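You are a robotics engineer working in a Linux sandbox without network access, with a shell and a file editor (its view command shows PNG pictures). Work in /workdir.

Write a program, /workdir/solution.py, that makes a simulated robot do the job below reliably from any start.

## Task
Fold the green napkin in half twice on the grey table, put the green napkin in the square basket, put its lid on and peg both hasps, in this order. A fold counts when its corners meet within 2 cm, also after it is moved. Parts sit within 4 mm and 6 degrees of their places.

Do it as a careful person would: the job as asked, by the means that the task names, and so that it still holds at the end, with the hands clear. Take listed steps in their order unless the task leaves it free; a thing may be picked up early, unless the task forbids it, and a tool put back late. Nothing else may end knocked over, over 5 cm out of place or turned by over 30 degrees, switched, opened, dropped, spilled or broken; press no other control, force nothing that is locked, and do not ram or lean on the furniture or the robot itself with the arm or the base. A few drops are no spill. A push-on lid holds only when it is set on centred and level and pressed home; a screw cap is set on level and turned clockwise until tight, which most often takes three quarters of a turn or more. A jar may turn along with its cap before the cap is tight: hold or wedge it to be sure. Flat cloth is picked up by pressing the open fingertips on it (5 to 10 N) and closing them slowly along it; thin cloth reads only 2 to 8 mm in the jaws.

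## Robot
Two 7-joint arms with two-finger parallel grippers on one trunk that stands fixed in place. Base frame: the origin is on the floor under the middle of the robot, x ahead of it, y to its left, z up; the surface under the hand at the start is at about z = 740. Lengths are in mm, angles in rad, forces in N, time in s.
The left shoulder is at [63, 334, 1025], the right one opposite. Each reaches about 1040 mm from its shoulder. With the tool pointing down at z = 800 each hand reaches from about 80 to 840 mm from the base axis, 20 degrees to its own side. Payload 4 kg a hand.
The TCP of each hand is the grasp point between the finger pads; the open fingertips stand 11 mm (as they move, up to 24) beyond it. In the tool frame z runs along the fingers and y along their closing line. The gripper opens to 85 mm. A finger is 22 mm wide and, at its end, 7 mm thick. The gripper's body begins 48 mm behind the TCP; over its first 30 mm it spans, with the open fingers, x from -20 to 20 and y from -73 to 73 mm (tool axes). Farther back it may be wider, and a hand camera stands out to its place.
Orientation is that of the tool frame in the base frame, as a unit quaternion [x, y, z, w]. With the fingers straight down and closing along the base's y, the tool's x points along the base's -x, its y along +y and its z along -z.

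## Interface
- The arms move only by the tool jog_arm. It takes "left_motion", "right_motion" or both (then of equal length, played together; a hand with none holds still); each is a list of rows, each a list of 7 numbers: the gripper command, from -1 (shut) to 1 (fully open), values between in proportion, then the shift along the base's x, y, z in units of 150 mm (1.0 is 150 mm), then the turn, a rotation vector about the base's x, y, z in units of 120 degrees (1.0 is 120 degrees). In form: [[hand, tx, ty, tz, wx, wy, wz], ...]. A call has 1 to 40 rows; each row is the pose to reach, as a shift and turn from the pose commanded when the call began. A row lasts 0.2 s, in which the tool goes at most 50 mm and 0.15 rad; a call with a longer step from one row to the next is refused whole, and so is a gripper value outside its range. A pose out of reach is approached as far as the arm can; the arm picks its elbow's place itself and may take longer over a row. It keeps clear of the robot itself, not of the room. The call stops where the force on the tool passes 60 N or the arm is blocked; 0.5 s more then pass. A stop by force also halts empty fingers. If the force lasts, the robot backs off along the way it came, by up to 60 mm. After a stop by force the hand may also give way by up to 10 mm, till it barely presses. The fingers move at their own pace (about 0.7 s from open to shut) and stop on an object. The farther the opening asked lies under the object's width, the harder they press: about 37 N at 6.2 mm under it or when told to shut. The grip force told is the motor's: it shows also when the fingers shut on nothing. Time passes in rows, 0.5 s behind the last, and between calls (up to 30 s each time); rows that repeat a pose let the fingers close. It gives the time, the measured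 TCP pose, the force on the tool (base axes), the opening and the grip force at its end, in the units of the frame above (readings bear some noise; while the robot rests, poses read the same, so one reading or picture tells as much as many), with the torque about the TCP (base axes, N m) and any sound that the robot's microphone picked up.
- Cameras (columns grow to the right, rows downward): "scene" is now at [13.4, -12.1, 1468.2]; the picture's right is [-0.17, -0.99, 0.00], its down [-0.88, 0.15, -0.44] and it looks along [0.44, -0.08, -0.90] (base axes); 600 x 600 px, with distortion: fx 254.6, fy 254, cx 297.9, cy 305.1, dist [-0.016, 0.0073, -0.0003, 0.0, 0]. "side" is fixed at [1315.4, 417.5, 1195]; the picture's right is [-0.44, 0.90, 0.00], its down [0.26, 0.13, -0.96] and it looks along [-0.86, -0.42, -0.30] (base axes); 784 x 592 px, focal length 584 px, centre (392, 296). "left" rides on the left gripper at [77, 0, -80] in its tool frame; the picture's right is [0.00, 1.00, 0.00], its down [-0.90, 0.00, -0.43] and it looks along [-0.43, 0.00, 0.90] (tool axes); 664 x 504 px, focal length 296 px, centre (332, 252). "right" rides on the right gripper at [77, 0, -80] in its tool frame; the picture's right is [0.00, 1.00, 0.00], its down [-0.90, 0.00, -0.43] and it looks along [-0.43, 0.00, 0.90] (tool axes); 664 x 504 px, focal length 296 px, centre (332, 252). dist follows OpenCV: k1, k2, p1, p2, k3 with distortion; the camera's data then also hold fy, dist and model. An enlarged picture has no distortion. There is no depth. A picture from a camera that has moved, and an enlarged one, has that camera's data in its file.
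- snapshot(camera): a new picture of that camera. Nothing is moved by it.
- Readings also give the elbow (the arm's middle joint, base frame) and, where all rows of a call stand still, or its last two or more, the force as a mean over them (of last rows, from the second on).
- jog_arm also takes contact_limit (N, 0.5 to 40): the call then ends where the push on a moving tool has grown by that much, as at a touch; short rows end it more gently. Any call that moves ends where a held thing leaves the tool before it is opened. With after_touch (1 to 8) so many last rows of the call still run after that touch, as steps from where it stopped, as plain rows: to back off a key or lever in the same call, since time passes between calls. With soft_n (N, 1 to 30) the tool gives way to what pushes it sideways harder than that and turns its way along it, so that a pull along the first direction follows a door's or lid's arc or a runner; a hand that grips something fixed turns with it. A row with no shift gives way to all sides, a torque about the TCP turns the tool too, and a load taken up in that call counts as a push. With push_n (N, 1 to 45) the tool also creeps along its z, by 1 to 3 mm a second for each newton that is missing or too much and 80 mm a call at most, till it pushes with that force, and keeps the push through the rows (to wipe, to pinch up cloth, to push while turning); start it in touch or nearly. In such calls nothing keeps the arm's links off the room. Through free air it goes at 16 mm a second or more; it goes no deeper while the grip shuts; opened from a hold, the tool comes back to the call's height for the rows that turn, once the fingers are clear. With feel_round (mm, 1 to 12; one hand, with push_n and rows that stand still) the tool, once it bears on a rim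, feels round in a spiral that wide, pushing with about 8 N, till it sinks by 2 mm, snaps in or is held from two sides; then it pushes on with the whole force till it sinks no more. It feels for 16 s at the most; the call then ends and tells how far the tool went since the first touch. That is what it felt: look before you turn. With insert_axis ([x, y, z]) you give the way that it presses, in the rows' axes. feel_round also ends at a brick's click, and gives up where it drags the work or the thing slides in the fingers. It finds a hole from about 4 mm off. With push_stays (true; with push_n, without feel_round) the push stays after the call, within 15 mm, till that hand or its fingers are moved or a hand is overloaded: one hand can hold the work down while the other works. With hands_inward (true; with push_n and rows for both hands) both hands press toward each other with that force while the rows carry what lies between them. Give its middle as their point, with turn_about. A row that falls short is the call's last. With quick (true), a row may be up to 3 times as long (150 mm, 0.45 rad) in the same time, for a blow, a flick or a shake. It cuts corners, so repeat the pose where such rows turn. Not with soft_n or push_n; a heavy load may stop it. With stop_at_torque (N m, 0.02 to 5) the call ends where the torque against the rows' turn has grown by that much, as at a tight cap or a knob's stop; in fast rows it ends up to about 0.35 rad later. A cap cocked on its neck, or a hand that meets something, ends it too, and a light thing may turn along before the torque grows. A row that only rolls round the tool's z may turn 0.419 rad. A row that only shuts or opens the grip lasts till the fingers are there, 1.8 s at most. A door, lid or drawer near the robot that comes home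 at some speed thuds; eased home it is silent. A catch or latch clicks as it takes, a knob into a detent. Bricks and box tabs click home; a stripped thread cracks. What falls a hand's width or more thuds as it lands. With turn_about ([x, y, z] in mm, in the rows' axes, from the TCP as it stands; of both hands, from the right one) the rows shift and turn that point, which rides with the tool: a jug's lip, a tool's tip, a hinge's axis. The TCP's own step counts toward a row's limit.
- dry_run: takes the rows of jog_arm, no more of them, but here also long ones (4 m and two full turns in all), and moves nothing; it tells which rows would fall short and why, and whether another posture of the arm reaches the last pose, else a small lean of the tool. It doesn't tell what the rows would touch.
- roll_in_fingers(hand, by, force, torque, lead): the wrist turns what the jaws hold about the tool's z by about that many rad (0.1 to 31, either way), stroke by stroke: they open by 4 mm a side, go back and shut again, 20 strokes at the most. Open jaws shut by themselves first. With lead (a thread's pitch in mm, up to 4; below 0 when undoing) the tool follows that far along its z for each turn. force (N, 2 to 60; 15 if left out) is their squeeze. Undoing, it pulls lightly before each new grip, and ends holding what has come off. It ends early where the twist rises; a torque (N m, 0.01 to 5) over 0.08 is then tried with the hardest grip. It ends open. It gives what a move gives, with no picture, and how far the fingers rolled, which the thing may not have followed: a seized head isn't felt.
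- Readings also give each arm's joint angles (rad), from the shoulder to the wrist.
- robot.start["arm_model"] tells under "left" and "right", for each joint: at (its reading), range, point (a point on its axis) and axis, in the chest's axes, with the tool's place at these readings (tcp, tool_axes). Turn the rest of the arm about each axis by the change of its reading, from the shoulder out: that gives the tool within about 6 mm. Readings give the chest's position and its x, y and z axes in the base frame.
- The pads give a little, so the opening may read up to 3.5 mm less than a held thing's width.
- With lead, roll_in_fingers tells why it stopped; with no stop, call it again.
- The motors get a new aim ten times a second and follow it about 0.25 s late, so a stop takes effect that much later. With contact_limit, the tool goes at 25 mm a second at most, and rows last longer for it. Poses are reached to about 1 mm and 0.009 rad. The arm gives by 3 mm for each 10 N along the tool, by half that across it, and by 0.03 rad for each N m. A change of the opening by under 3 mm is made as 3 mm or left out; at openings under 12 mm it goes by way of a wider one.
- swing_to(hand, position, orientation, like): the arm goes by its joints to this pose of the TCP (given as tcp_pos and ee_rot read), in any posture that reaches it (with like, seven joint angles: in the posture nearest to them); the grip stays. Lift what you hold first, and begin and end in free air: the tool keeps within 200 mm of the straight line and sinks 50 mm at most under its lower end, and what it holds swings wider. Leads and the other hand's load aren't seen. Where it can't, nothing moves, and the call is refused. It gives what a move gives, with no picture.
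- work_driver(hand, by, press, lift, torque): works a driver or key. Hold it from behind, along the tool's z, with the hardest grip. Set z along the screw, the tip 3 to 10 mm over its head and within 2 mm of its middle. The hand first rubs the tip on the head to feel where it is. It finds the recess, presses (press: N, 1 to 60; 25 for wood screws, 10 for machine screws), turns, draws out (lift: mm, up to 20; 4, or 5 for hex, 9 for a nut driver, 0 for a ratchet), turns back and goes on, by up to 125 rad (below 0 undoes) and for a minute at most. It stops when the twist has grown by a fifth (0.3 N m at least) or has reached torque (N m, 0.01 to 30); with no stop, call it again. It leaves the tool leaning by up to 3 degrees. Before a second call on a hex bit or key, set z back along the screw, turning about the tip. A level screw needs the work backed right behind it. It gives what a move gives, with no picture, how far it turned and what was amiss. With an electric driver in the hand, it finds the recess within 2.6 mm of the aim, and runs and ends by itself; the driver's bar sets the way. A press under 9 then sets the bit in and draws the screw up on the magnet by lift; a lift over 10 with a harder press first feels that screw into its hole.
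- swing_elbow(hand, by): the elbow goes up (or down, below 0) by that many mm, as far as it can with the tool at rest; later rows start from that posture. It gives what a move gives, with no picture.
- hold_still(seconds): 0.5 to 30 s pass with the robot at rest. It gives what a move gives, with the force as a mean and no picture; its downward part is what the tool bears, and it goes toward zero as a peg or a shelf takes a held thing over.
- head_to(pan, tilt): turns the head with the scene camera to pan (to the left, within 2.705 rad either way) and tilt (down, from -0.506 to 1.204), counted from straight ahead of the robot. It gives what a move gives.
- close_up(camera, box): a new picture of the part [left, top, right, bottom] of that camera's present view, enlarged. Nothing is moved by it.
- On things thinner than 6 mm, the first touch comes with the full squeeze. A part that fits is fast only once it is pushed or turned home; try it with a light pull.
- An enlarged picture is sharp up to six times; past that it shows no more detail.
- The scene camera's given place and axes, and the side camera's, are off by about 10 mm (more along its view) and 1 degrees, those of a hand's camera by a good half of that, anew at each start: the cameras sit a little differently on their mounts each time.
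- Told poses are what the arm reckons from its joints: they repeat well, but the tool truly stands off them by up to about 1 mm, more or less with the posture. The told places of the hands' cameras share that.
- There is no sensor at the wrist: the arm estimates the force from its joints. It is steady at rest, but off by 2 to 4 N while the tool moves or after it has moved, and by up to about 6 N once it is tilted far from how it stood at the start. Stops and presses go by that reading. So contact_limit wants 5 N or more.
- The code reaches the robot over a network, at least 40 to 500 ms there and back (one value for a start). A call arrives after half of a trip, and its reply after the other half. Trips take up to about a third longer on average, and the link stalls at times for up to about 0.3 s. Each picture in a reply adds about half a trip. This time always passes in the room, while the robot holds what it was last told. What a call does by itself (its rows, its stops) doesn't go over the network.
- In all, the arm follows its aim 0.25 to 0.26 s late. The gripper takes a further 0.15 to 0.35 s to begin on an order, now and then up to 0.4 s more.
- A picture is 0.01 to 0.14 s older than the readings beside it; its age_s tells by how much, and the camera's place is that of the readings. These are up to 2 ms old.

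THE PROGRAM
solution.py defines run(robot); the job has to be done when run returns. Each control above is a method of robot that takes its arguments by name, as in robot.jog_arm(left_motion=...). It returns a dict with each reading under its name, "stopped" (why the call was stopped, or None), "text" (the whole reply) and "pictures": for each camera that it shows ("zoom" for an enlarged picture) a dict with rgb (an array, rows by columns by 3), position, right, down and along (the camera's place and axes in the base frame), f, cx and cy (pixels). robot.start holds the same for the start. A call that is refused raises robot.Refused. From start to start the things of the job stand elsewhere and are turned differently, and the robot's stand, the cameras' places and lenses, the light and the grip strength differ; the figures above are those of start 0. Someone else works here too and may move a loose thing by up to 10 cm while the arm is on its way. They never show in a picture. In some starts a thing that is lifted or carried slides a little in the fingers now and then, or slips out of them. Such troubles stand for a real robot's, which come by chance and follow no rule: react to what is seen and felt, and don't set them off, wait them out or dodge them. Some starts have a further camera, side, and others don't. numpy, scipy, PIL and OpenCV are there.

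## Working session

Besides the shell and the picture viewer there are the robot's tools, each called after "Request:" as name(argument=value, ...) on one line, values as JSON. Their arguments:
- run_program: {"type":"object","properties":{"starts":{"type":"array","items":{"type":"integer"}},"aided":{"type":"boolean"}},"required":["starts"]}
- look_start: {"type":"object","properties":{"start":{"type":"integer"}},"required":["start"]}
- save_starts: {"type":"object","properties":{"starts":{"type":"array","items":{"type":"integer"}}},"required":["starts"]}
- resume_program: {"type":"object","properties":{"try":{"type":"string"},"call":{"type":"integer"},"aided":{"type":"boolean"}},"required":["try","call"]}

Start 0 reads:
t: 0.0
left_tcp_pos: [375.7, 18.2, 1059.4]
left_ee_rot: [0.001, 1.0, 0.0, 0.0]
left_contact_force: [0.7, -0.2, 0.5]
left_wrist_torque: [0.02, 0.09, -0.01]
left_gripper_width: 85.1
left_grasp_force: 0.1
left_joint angles: [0.7, 0.328, -0.108, 1.419, 0.035, 1.396, 2.334]
left_elbow: [167.0, 247.0, 1423.1]
right_tcp_pos: [412.6, -354.5, 1079.2]
right_ee_rot: [0.001, 1.0, 0.0, 0.001]
right_contact_force: [0.0, 0.0, -0.1]
right_wrist_torque: [0.02, 0.02, 0.02]
right_gripper_width: 85.1
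right_grasp_force: 0.0
right_joint angles: [1.995, -0.661, 1.314, 1.669, 0.641, 1.648, 2.454]
right_elbow: [173.0, -557.0, 1361.1]
chest position: [0.0, 0.1, 1024.7]
chest axes: [[1.0, -0.0002, 0.0], [0.0002, 1.0, 0.0], [0.0, 0.0, 1.0]]
head pan, tilt: [-0.173, 1.114]
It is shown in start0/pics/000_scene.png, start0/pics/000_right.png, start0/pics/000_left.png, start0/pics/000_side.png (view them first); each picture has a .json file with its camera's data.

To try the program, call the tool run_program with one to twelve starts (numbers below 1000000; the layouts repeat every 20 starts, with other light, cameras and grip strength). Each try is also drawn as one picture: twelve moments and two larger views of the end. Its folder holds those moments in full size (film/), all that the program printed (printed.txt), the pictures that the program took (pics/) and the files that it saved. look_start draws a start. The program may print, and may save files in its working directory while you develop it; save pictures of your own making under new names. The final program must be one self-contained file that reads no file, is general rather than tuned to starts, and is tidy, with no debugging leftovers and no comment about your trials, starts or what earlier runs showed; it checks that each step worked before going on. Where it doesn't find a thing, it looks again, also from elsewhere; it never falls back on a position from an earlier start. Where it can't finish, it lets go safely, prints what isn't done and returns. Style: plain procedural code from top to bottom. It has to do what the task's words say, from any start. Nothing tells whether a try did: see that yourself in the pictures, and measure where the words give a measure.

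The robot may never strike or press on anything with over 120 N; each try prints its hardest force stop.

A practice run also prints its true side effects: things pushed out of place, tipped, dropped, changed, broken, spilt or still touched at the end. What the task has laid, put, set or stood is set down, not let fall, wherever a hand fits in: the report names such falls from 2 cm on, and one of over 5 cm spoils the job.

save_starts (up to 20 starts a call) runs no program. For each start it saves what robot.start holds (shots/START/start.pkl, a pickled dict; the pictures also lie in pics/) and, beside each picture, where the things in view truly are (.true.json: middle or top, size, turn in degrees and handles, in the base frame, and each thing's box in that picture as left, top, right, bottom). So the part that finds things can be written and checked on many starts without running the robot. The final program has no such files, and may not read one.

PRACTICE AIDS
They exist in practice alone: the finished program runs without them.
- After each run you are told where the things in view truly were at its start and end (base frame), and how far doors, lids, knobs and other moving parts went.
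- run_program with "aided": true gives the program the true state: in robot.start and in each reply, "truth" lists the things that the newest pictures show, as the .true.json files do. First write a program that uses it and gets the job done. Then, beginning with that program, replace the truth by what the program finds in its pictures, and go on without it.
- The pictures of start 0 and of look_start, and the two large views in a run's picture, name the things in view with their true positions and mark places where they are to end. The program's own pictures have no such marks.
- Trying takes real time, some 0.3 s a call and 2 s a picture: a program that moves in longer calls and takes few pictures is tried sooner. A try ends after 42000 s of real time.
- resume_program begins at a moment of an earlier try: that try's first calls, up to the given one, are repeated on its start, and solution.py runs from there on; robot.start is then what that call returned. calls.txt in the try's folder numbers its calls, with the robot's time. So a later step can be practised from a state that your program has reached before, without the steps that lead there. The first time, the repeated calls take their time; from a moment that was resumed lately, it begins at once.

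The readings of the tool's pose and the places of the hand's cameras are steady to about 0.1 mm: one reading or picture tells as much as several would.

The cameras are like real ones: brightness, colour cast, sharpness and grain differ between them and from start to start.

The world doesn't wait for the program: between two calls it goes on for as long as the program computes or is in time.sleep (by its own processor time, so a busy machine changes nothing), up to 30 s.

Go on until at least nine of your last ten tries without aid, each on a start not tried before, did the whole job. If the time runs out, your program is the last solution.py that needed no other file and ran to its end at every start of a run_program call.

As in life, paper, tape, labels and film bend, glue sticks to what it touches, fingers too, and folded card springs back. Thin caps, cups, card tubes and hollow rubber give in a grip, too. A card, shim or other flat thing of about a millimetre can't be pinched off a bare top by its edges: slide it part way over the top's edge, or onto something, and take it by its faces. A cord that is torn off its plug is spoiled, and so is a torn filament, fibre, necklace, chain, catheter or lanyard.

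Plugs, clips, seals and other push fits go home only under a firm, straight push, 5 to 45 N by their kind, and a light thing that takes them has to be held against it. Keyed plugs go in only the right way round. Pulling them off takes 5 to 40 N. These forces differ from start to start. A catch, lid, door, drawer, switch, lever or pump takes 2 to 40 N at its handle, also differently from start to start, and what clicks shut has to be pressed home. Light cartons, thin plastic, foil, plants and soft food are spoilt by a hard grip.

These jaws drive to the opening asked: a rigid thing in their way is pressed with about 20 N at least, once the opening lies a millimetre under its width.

```bash
cd /workdir; ls -laR . | head -50; cat start0/pics/*.json; nproc; free -g; python3 -c "import cv2, scipy, numpy; print(cv2.__version__, scipy.__version__, numpy.__version__)"
```

```text
.:
total 16
drwxr-xr-x  4 agent agent 4096 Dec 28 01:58 .
drwxr-xr-x 22 root  root  4096 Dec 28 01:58 ..
drwxr-xr-x  2 agent agent 4096 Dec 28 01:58 pics
drwxr-xr-x  3 agent agent 4096 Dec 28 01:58 start0

./pics:
total 8
drwxr-xr-x 2 agent agent 4096 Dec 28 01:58 .
drwxr-xr-x 4 agent agent 4096 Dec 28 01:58 ..

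./start0:
total 12
drwxr-xr-x 3 agent agent 4096 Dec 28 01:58 .
drwxr-xr-x 4 agent agent 4096 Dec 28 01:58 ..
drwxr-xr-x 2 agent agent 4096 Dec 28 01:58 pics

./start0/pics:
total 1952
drwxr-xr-x 2 agent agent   4096 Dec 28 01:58 .
drwxr-xr-x 3 agent agent   4096 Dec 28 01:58 ..
-rw-r--r-- 1 agent agent    193 Jan  1  1970 000_left.json
-rw-r--r-- 1 agent agent 466049 Jan  1  1970 000_left.png
-rw-r--r-- 1 agent agent    195 Jan  1  1970 000_right.json
-rw-r--r-- 1 agent agent 436884 Jan  1  1970 000_right.png
-rw-r--r-- 1 agent agent    271 Jan  1  1970 000_scene.json
-rw-r--r-- 1 agent agent 507399 Jan  1  1970 000_scene.png
-rw-r--r-- 1 agent agent    197 Jan  1  1970 000_side.json
-rw-r--r-- 1 agent agent 560163 Jan  1  1970 000_side.png
{"position": [298.5, 19.7, 1139.7], "right": [-0.0006, 1.0, -0.0011], "down": [0.9028, 0.001, 0.4301], "along": [0.4301, -0.0007, -0.9028], "f": 295.7, "cx": 332.0, "cy": 252.0, "age_s": 0.043}{"position": [335.8, -354.1, 1159.2], "right": [0.0005, 1.0, -0.0008], "down": [0.9021, -0.0002, 0.4316], "along": [0.4316, -0.001, -0.9021], "f": 295.7, "cx": 332.0, "cy": 252.0, "age_s": 0.025}{"position": [13.4, -12.1, 1468.2], "right": [-0.1713, -0.9852, 0.0], "down": [-0.8838, 0.1537, -0.4418], "along": [0.4353, -0.0757, -0.8971], "f": 254.6, "cx": 297.9, "cy": 305.1, "fy": 254.0, "dist": [-0.016, 0.0073, -0.0003, 0.0, 0], "model": "radial", "age_s": 0.025}{"position": [1315.4, 417.5, 1195.0], "right": [-0.4419, 0.8971, 0.0], "down": [0.2647, 0.1304, -0.9555], "along": [-0.8571, -0.4222, -0.2951], "f": 583.9, "cx": 392.0, "cy": 296.0, "age_s": 0.023}2
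               total        used        free      shared  buff/cache   available
Mem:               3           0           3           0           0           3
Swap:              0           0           0
4.12.0 1.16.1 2.3.5
```

View /workdir/start0/pics/000_scene.png

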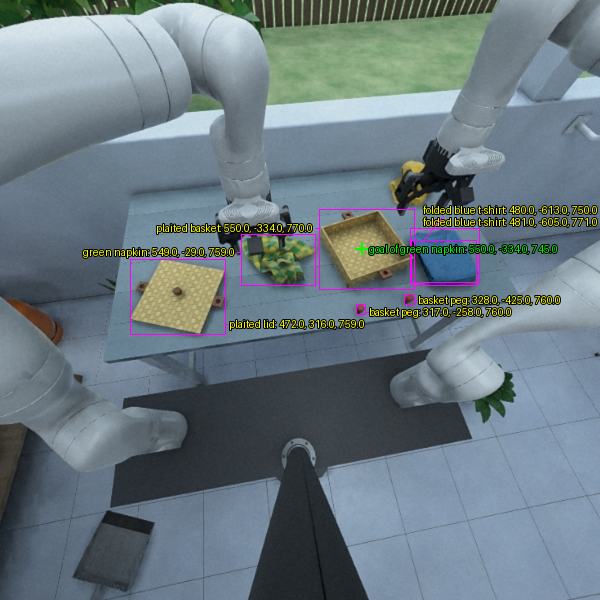

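View /workdir/start0/pics/000_right.png

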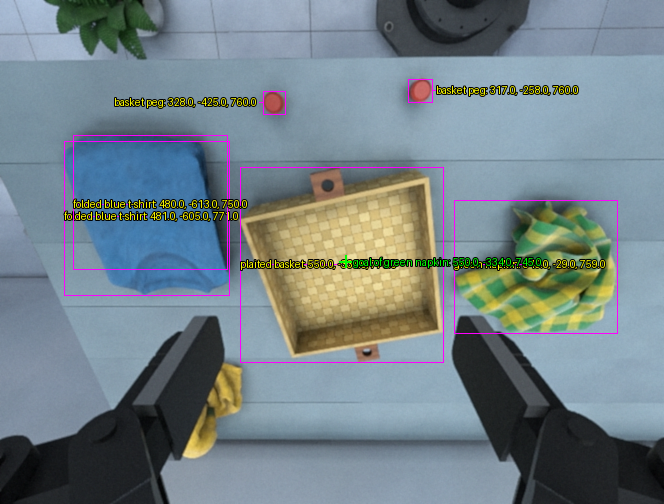

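View /workdir/start0/pics/000_left.png

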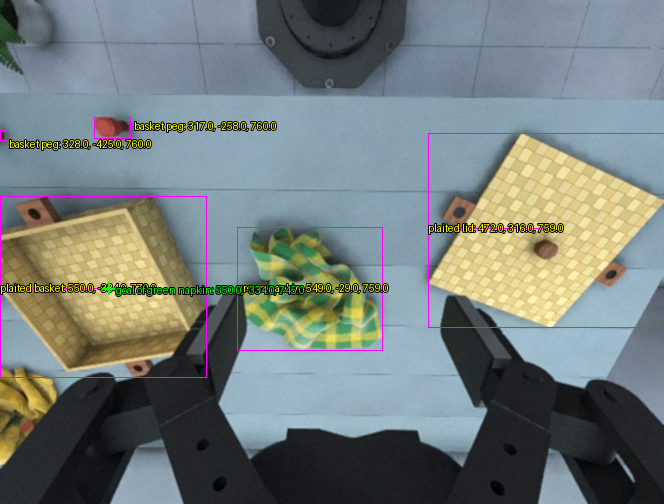

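View /workdir/start0/pics/000_side.png

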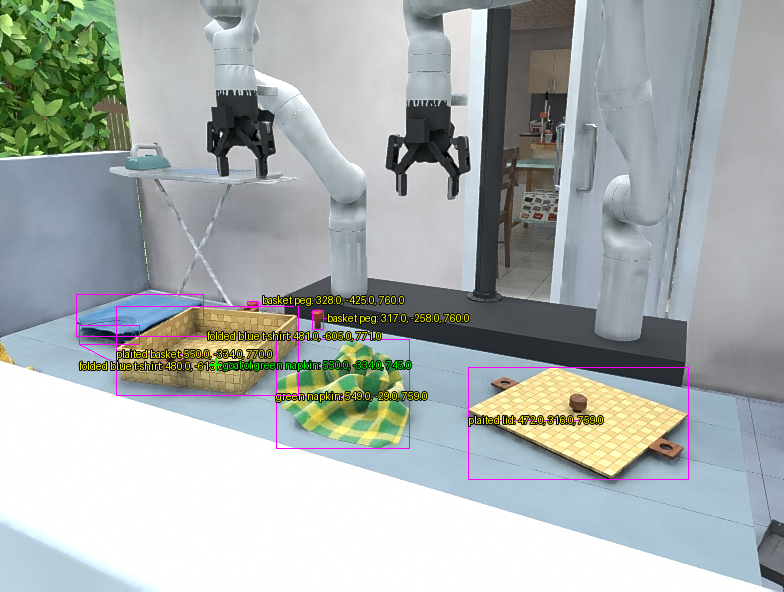

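Request:
save_starts(starts=[0,1,2,3,4,5,6,7,8,9,10,11,12,13,14,15,16,17,18,19])

```text
shots/0: start.pkl, pics/000_scene.true.json, pics/000_right.true.json, pics/000_left.true.json, pics/000_side.true.json
shots/1: start.pkl, pics/000_scene.true.json, pics/000_right.true.json, pics/000_left.true.json, pics/000_side.true.json
shots/2: start.pkl, pics/000_scene.true.json, pics/000_right.true.json, pics/000_left.true.json, pics/000_side.true.json
shots/3: start.pkl, pics/000_scene.true.json, pics/000_right.true.json, pics/000_left.true.json, pics/000_side.true.json
shots/4: start.pkl, pics/000_scene.true.json, pics/000_right.true.json, pics/000_left.true.json, pics/000_side.true.json
shots/5: start.pkl, pics/000_scene.true.json, pics/000_right.true.json, pics/000_left.true.json, pics/000_side.true.json
shots/6: start.pkl, pics/000_scene.true.json, pics/000_right.true.json, pics/000_left.true.json, pics/000_side.true.json
shots/7: start.pkl, pics/000_scene.true.json, pics/000_right.true.json, pics/000_left.true.json, pics/000_side.true.json
shots/8: start.pkl, pics/000_scene.true.json, pics/000_right.true.json, pics/000_left.true.json, pics/000_side.true.json
shots/9: start.pkl, pics/000_scene.true.json, pics/000_right.true.json, pics/000_left.true.json, pics/000_side.true.json
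shots/10: start.pkl, pics/000_scene.true.json, pics/000_right.true.json, pics/000_left.true.json, pics/000_side.true.json
shots/11: start.pkl, pics/000_scene.true.json, pics/000_right.true.json, pics/000_left.true.json, pics/000_side.true.json
shots/12: start.pkl, pics/000_scene.true.json, pics/000_right.true.json, pics/000_left.true.json, pics/000_side.true.json
shots/13: start.pkl, pics/000_scene.true.json, pics/000_right.true.json, pics/000_left.true.json, pics/000_side.true.json
shots/14: start.pkl, pics/000_scene.true.json, pics/000_right.true.json, pics/000_left.true.json, pics/000_side.true.json
shots/15: start.pkl, pics/000_scene.true.json, pics/000_right.true.json, pics/000_left.true.json, pics/000_side.true.json
shots/16: start.pkl, pics/000_scene.true.json, pics/000_right.true.json, pics/000_left.true.json, pics/000_side.true.json
shots/17: start.pkl, pics/000_scene.true.json, pics/000_right.true.json, pics/000_left.true.json, pics/000_side.true.json
shots/18: start.pkl, pics/000_scene.true.json, pics/000_right.true.json, pics/000_left.true.json, pics/000_side.true.json
shots/19: start.pkl, pics/000_scene.true.json, pics/000_right.true.json, pics/000_left.true.json, pics/000_side.true.json
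```

```bash
cd /workdir; ls shots/0 shots/0/pics; cat shots/0/pics/000_scene.true.json; echo; python3 -c "
import pickle
d=pickle.load(open('shots/0/start.pkl','rb'))
for k,v in d.items():
    if k!='pictures': print(k,':',v)
for k,v in d['pictures'].items():
    print(k,{a:b for a,b in v.items() if a!='rgb'})
"; python3 --version; pip list 2>/dev/null
```

```text
shots/0:
pics
start.pkl

shots/0/pics:
000_left.json
000_left.png
000_left.true.json
000_right.json
000_right.png
000_right.true.json
000_scene.json
000_scene.png
000_scene.true.json
000_side.json
000_side.png
000_side.true.json
{"time_s": 0.0, "things": [{"name": "green napkin", "centre": [549.0, -29.0, 759.0], "corners": [[681.0, 85.0, 741.0], [661.0, 101.0, 741.0], [452.0, -64.0, 754.0], [576.0, -165.0, 741.0]], "top_z": 807.0, "own_corners": [[519.0, -17.0, 741.0], [460.0, -105.0, 741.0], [591.0, -159.0, 741.0], [664.0, 84.0, 741.0]], "lies_open": 0.33, "box": [241, 234, 315, 285]}, {"name": "grey table", "top": [635.0, -140.0, 740.0], "size": [1340.0, 690.0], "yaw": -90.0}, {"name": "square basket", "top": [550.0, -334.0, 745.0], "size": [224.0, 224.0], "yaw": -77.0}, {"name": "plaited basket", "centre": [550.0, -334.0, 770.0], "size": [236.0, 304.0, 60.0], "yaw": -77.0, "tilt": 0, "foot_top_z": [740.0, 800.0], "box": [319, 209, 414, 289]}, {"name": "plaited lid", "centre": [472.0, 316.0, 759.0], "size": [236.0, 304.0, 38.0], "yaw": -21.0, "tilt": 0, "foot_top_z": [740.0, 778.0], "box": [130, 259, 225, 334]}, {"name": "basket peg", "centre": [317.0, -258.0, 760.0], "size": [23.0, 23.0, 40.0], "yaw": -106.0, "tilt": 0, "foot_top_z": [740.0, 780.0], "box": [356, 304, 365, 314]}, {"name": "basket peg", "centre": [328.0, -425.0, 760.0], "size": [23.0, 23.0, 40.0], "yaw": -88.0, "tilt": 0, "foot_top_z": [740.0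, 780.0], "box": [404, 294, 414, 304]}, {"name": "folded blue t-shirt", "centre": [481.0, -605.0, 771.0], "size": [189.0, 229.0, 21.0], "yaw": -89.0, "tilt": 0, "foot_top_z": [761.0, 782.0], "box": [410, 228, 479, 282]}, {"name": "folded blue t-shirt", "centre": [480.0, -613.0, 750.0], "size": [189.0, 229.0, 21.0], "yaw": -91.0, "tilt": 0, "foot_top_z": [738.0, 762.0], "box": [411, 240, 476, 285]}]}
stopped : None
text : t: 0.0
left_tcp_pos: [375.7, 18.2, 1059.4]
left_ee_rot: [0.001, 1.0, 0.0, 0.0]
left_contact_force: [0.7, -0.2, 0.5]
left_wrist_torque: [0.02, 0.09, -0.01]
left_gripper_width: 85.1
left_grasp_force: 0.1
left_joint angles: [0.7, 0.328, -0.108, 1.419, 0.035, 1.396, 2.334]
left_elbow: [167.0, 247.0, 1423.1]
right_tcp_pos: [412.6, -354.5, 1079.2]
right_ee_rot: [0.001, 1.0, 0.0, 0.001]
right_contact_force: [0.0, 0.0, -0.1]
right_wrist_torque: [0.02, 0.02, 0.02]
right_gripper_width: 85.1
right_grasp_force: 0.0
right_joint angles: [1.995, -0.661, 1.314, 1.669, 0.641, 1.648, 2.454]
right_elbow: [173.0, -557.0, 1361.1]
chest position: [0.0, 0.1, 1024.7]
chest axes: [[1.0, -0.0002, 0.0], [0.0002, 1.0, 0.0], [0.0, 0.0, 1.0]]
head pan, tilt: [-0.173, 1.114]
t : 0.0
left_tcp_pos : [375.7, 18.2, 1059.4]
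left_ee_rot : [0.001, 1.0, 0.0, 0.0]
left_contact_force : [0.7, -0.2, 0.5]
left_wrist_torque : [0.02, 0.09, -0.01]
left_gripper_width : 85.1
left_grasp_force : 0.1
left_joint angles : [0.7, 0.328, -0.108, 1.419, 0.035, 1.396, 2.334]
left_elbow : [167.0, 247.0, 1423.1]
right_tcp_pos : [412.6, -354.5, 1079.2]
right_ee_rot : [0.001, 1.0, 0.0, 0.001]
right_contact_force : [0.0, 0.0, -0.1]
right_wrist_torque : [0.02, 0.02, 0.02]
right_gripper_width : 85.1
right_grasp_force : 0.0
right_joint angles : [1.995, -0.661, 1.314, 1.669, 0.641, 1.648, 2.454]
right_elbow : [173.0, -557.0, 1361.1]
chest position : [0.0, 0.1, 1024.7]
chest axes : [[1.0, -0.0002, 0.0], [0.0002, 1.0, 0.0], [0.0, 0.0, 1.0]]
head pan, tilt : [-0.173, 1.114]
arm_model : {'left': {'at': [0.7004, 0.3283, -0.10804, 1.41895, 0.03491, 1.39574, 2.33351], 'range': [[-3.05433, 3.05433], [-2.19911, 2.19911], [-3.05433, 3.05433], [0.03491, 2.53073], [-3.05433, 3.05433], [-2.04204, 2.04204], [-3.05433, 3.05433]], 'point': [[60.0, 330.0, -128.4], [63.5, 334.1, 0.0], [119.4, 295.3, 199.1], [166.7, 247.1, 398.5], [303.8, 94.2, 362.5], [375.7, 18.6, 344.1], [375.6, 18.3, 176.7]], 'axis': [[0.0, 0.0, -1.0], [0.6446, 0.7646, 0.0], [0.2465, -0.2078, 0.9466], [0.7189, 0.6943, -0.0348], [0.6798, -0.7126, -0.1737], [0.7235, 0.6903, -0.0003], [0.0, -0.0005, -1.0]], 'slides': [False, False, False, False, False, False, False], 'tcp': [375.6, 18.3, 34.6], 'tool_axes': [[-1.0, 0.0008, 0.0], [0.0008, 1.0, -0.0005], [0.0, -0.0005, -1.0]]}, 'right': {'at': [1.99456, -0.66165, 1.31458, 1.66853, 0.64001, 1.64777, 2.45341], 'range': [[-3.05433, 3.05433], [-2.19911, 2.19911], [-3.05433, 3.05433], [0.03491, 2.53073], [-3.05433, 3.05433], [-2.04204, 2.04204], [-3.05433, 3.05433]], 'point': [[60.0, -330.0, -128.4], [64.9, -327.8, 0.0], [123.9,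 -443.0, 166.0], [173.5, -557.1, 335.7], [330.8, -421.6, 355.8], [412.4, -354.5, 364.0], [412.5, -354.4, 196.6]], 'axis': [[0.0, 0.0, 1.0], [-0.9116, -0.4111, 0.0], [-0.2526, 0.5601, -0.7889], [-0.5448, 0.5915, 0.5944], [-0.7711, -0.6319, -0.0779], [-0.6337, 0.7735, -0.0011], [-0.0015, 0.0002, 1.0]], 'slides': [False, False, False, False, False, False, False], 'tcp': [412.7, -354.5, 54.5], 'tool_axes': [[-1.0, 0.0018, -0.0015], [0.0018, 1.0, -0.0002], [0.0015, -0.0002, -1.0]]}}
scene {'position': array([  13.4,  -12.1, 1468.2]), 'right': array([-0.1713, -0.9852,  0.    ]), 'down': array([-0.8838,  0.1537, -0.4418]), 'along': array([ 0.4353, -0.0757, -0.8971]), 'f': 254.6, 'cx': 297.9, 'cy': 305.1, 'fy': 254.0, 'dist': array([-0.016 ,  0.0073, -0.0003,  0.    ,  0.    ]), 'model': 'radial', 'age_s': 0.025}
right {'position': array([ 335.8, -354.1, 1159.2]), 'right': array([ 5.e-04,  1.e+00, -8.e-04]), 'down': array([ 9.021e-01, -2.000e-04,  4.316e-01]), 'along': array([ 0.4316, -0.001 , -0.9021]), 'f': 295.7, 'cx': 332.0, 'cy': 252.0, 'age_s': 0.025}
left {'position': array([ 298.5,   19.7, 1139.7]), 'right': array([-6.0e-04,  1.0e+00, -1.1e-03]), 'down': array([0.9028, 0.001 , 0.4301]), 'along': array([ 4.301e-01, -7.000e-04, -9.028e-01]), 'f': 295.7, 'cx': 332.0, 'cy': 252.0, 'age_s': 0.043}
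side {'position': array([1315.4,  417.5, 1195. ]), 'right': array([-0.4419,  0.8971,  0.    ]), 'down': array([ 0.2647,  0.1304, -0.9555]), 'along': array([-0.8571, -0.4222, -0.2951]), 'f': 583.9, 'cx': 392.0, 'cy': 296.0, 'age_s': 0.023}
Python 3.13.15
```

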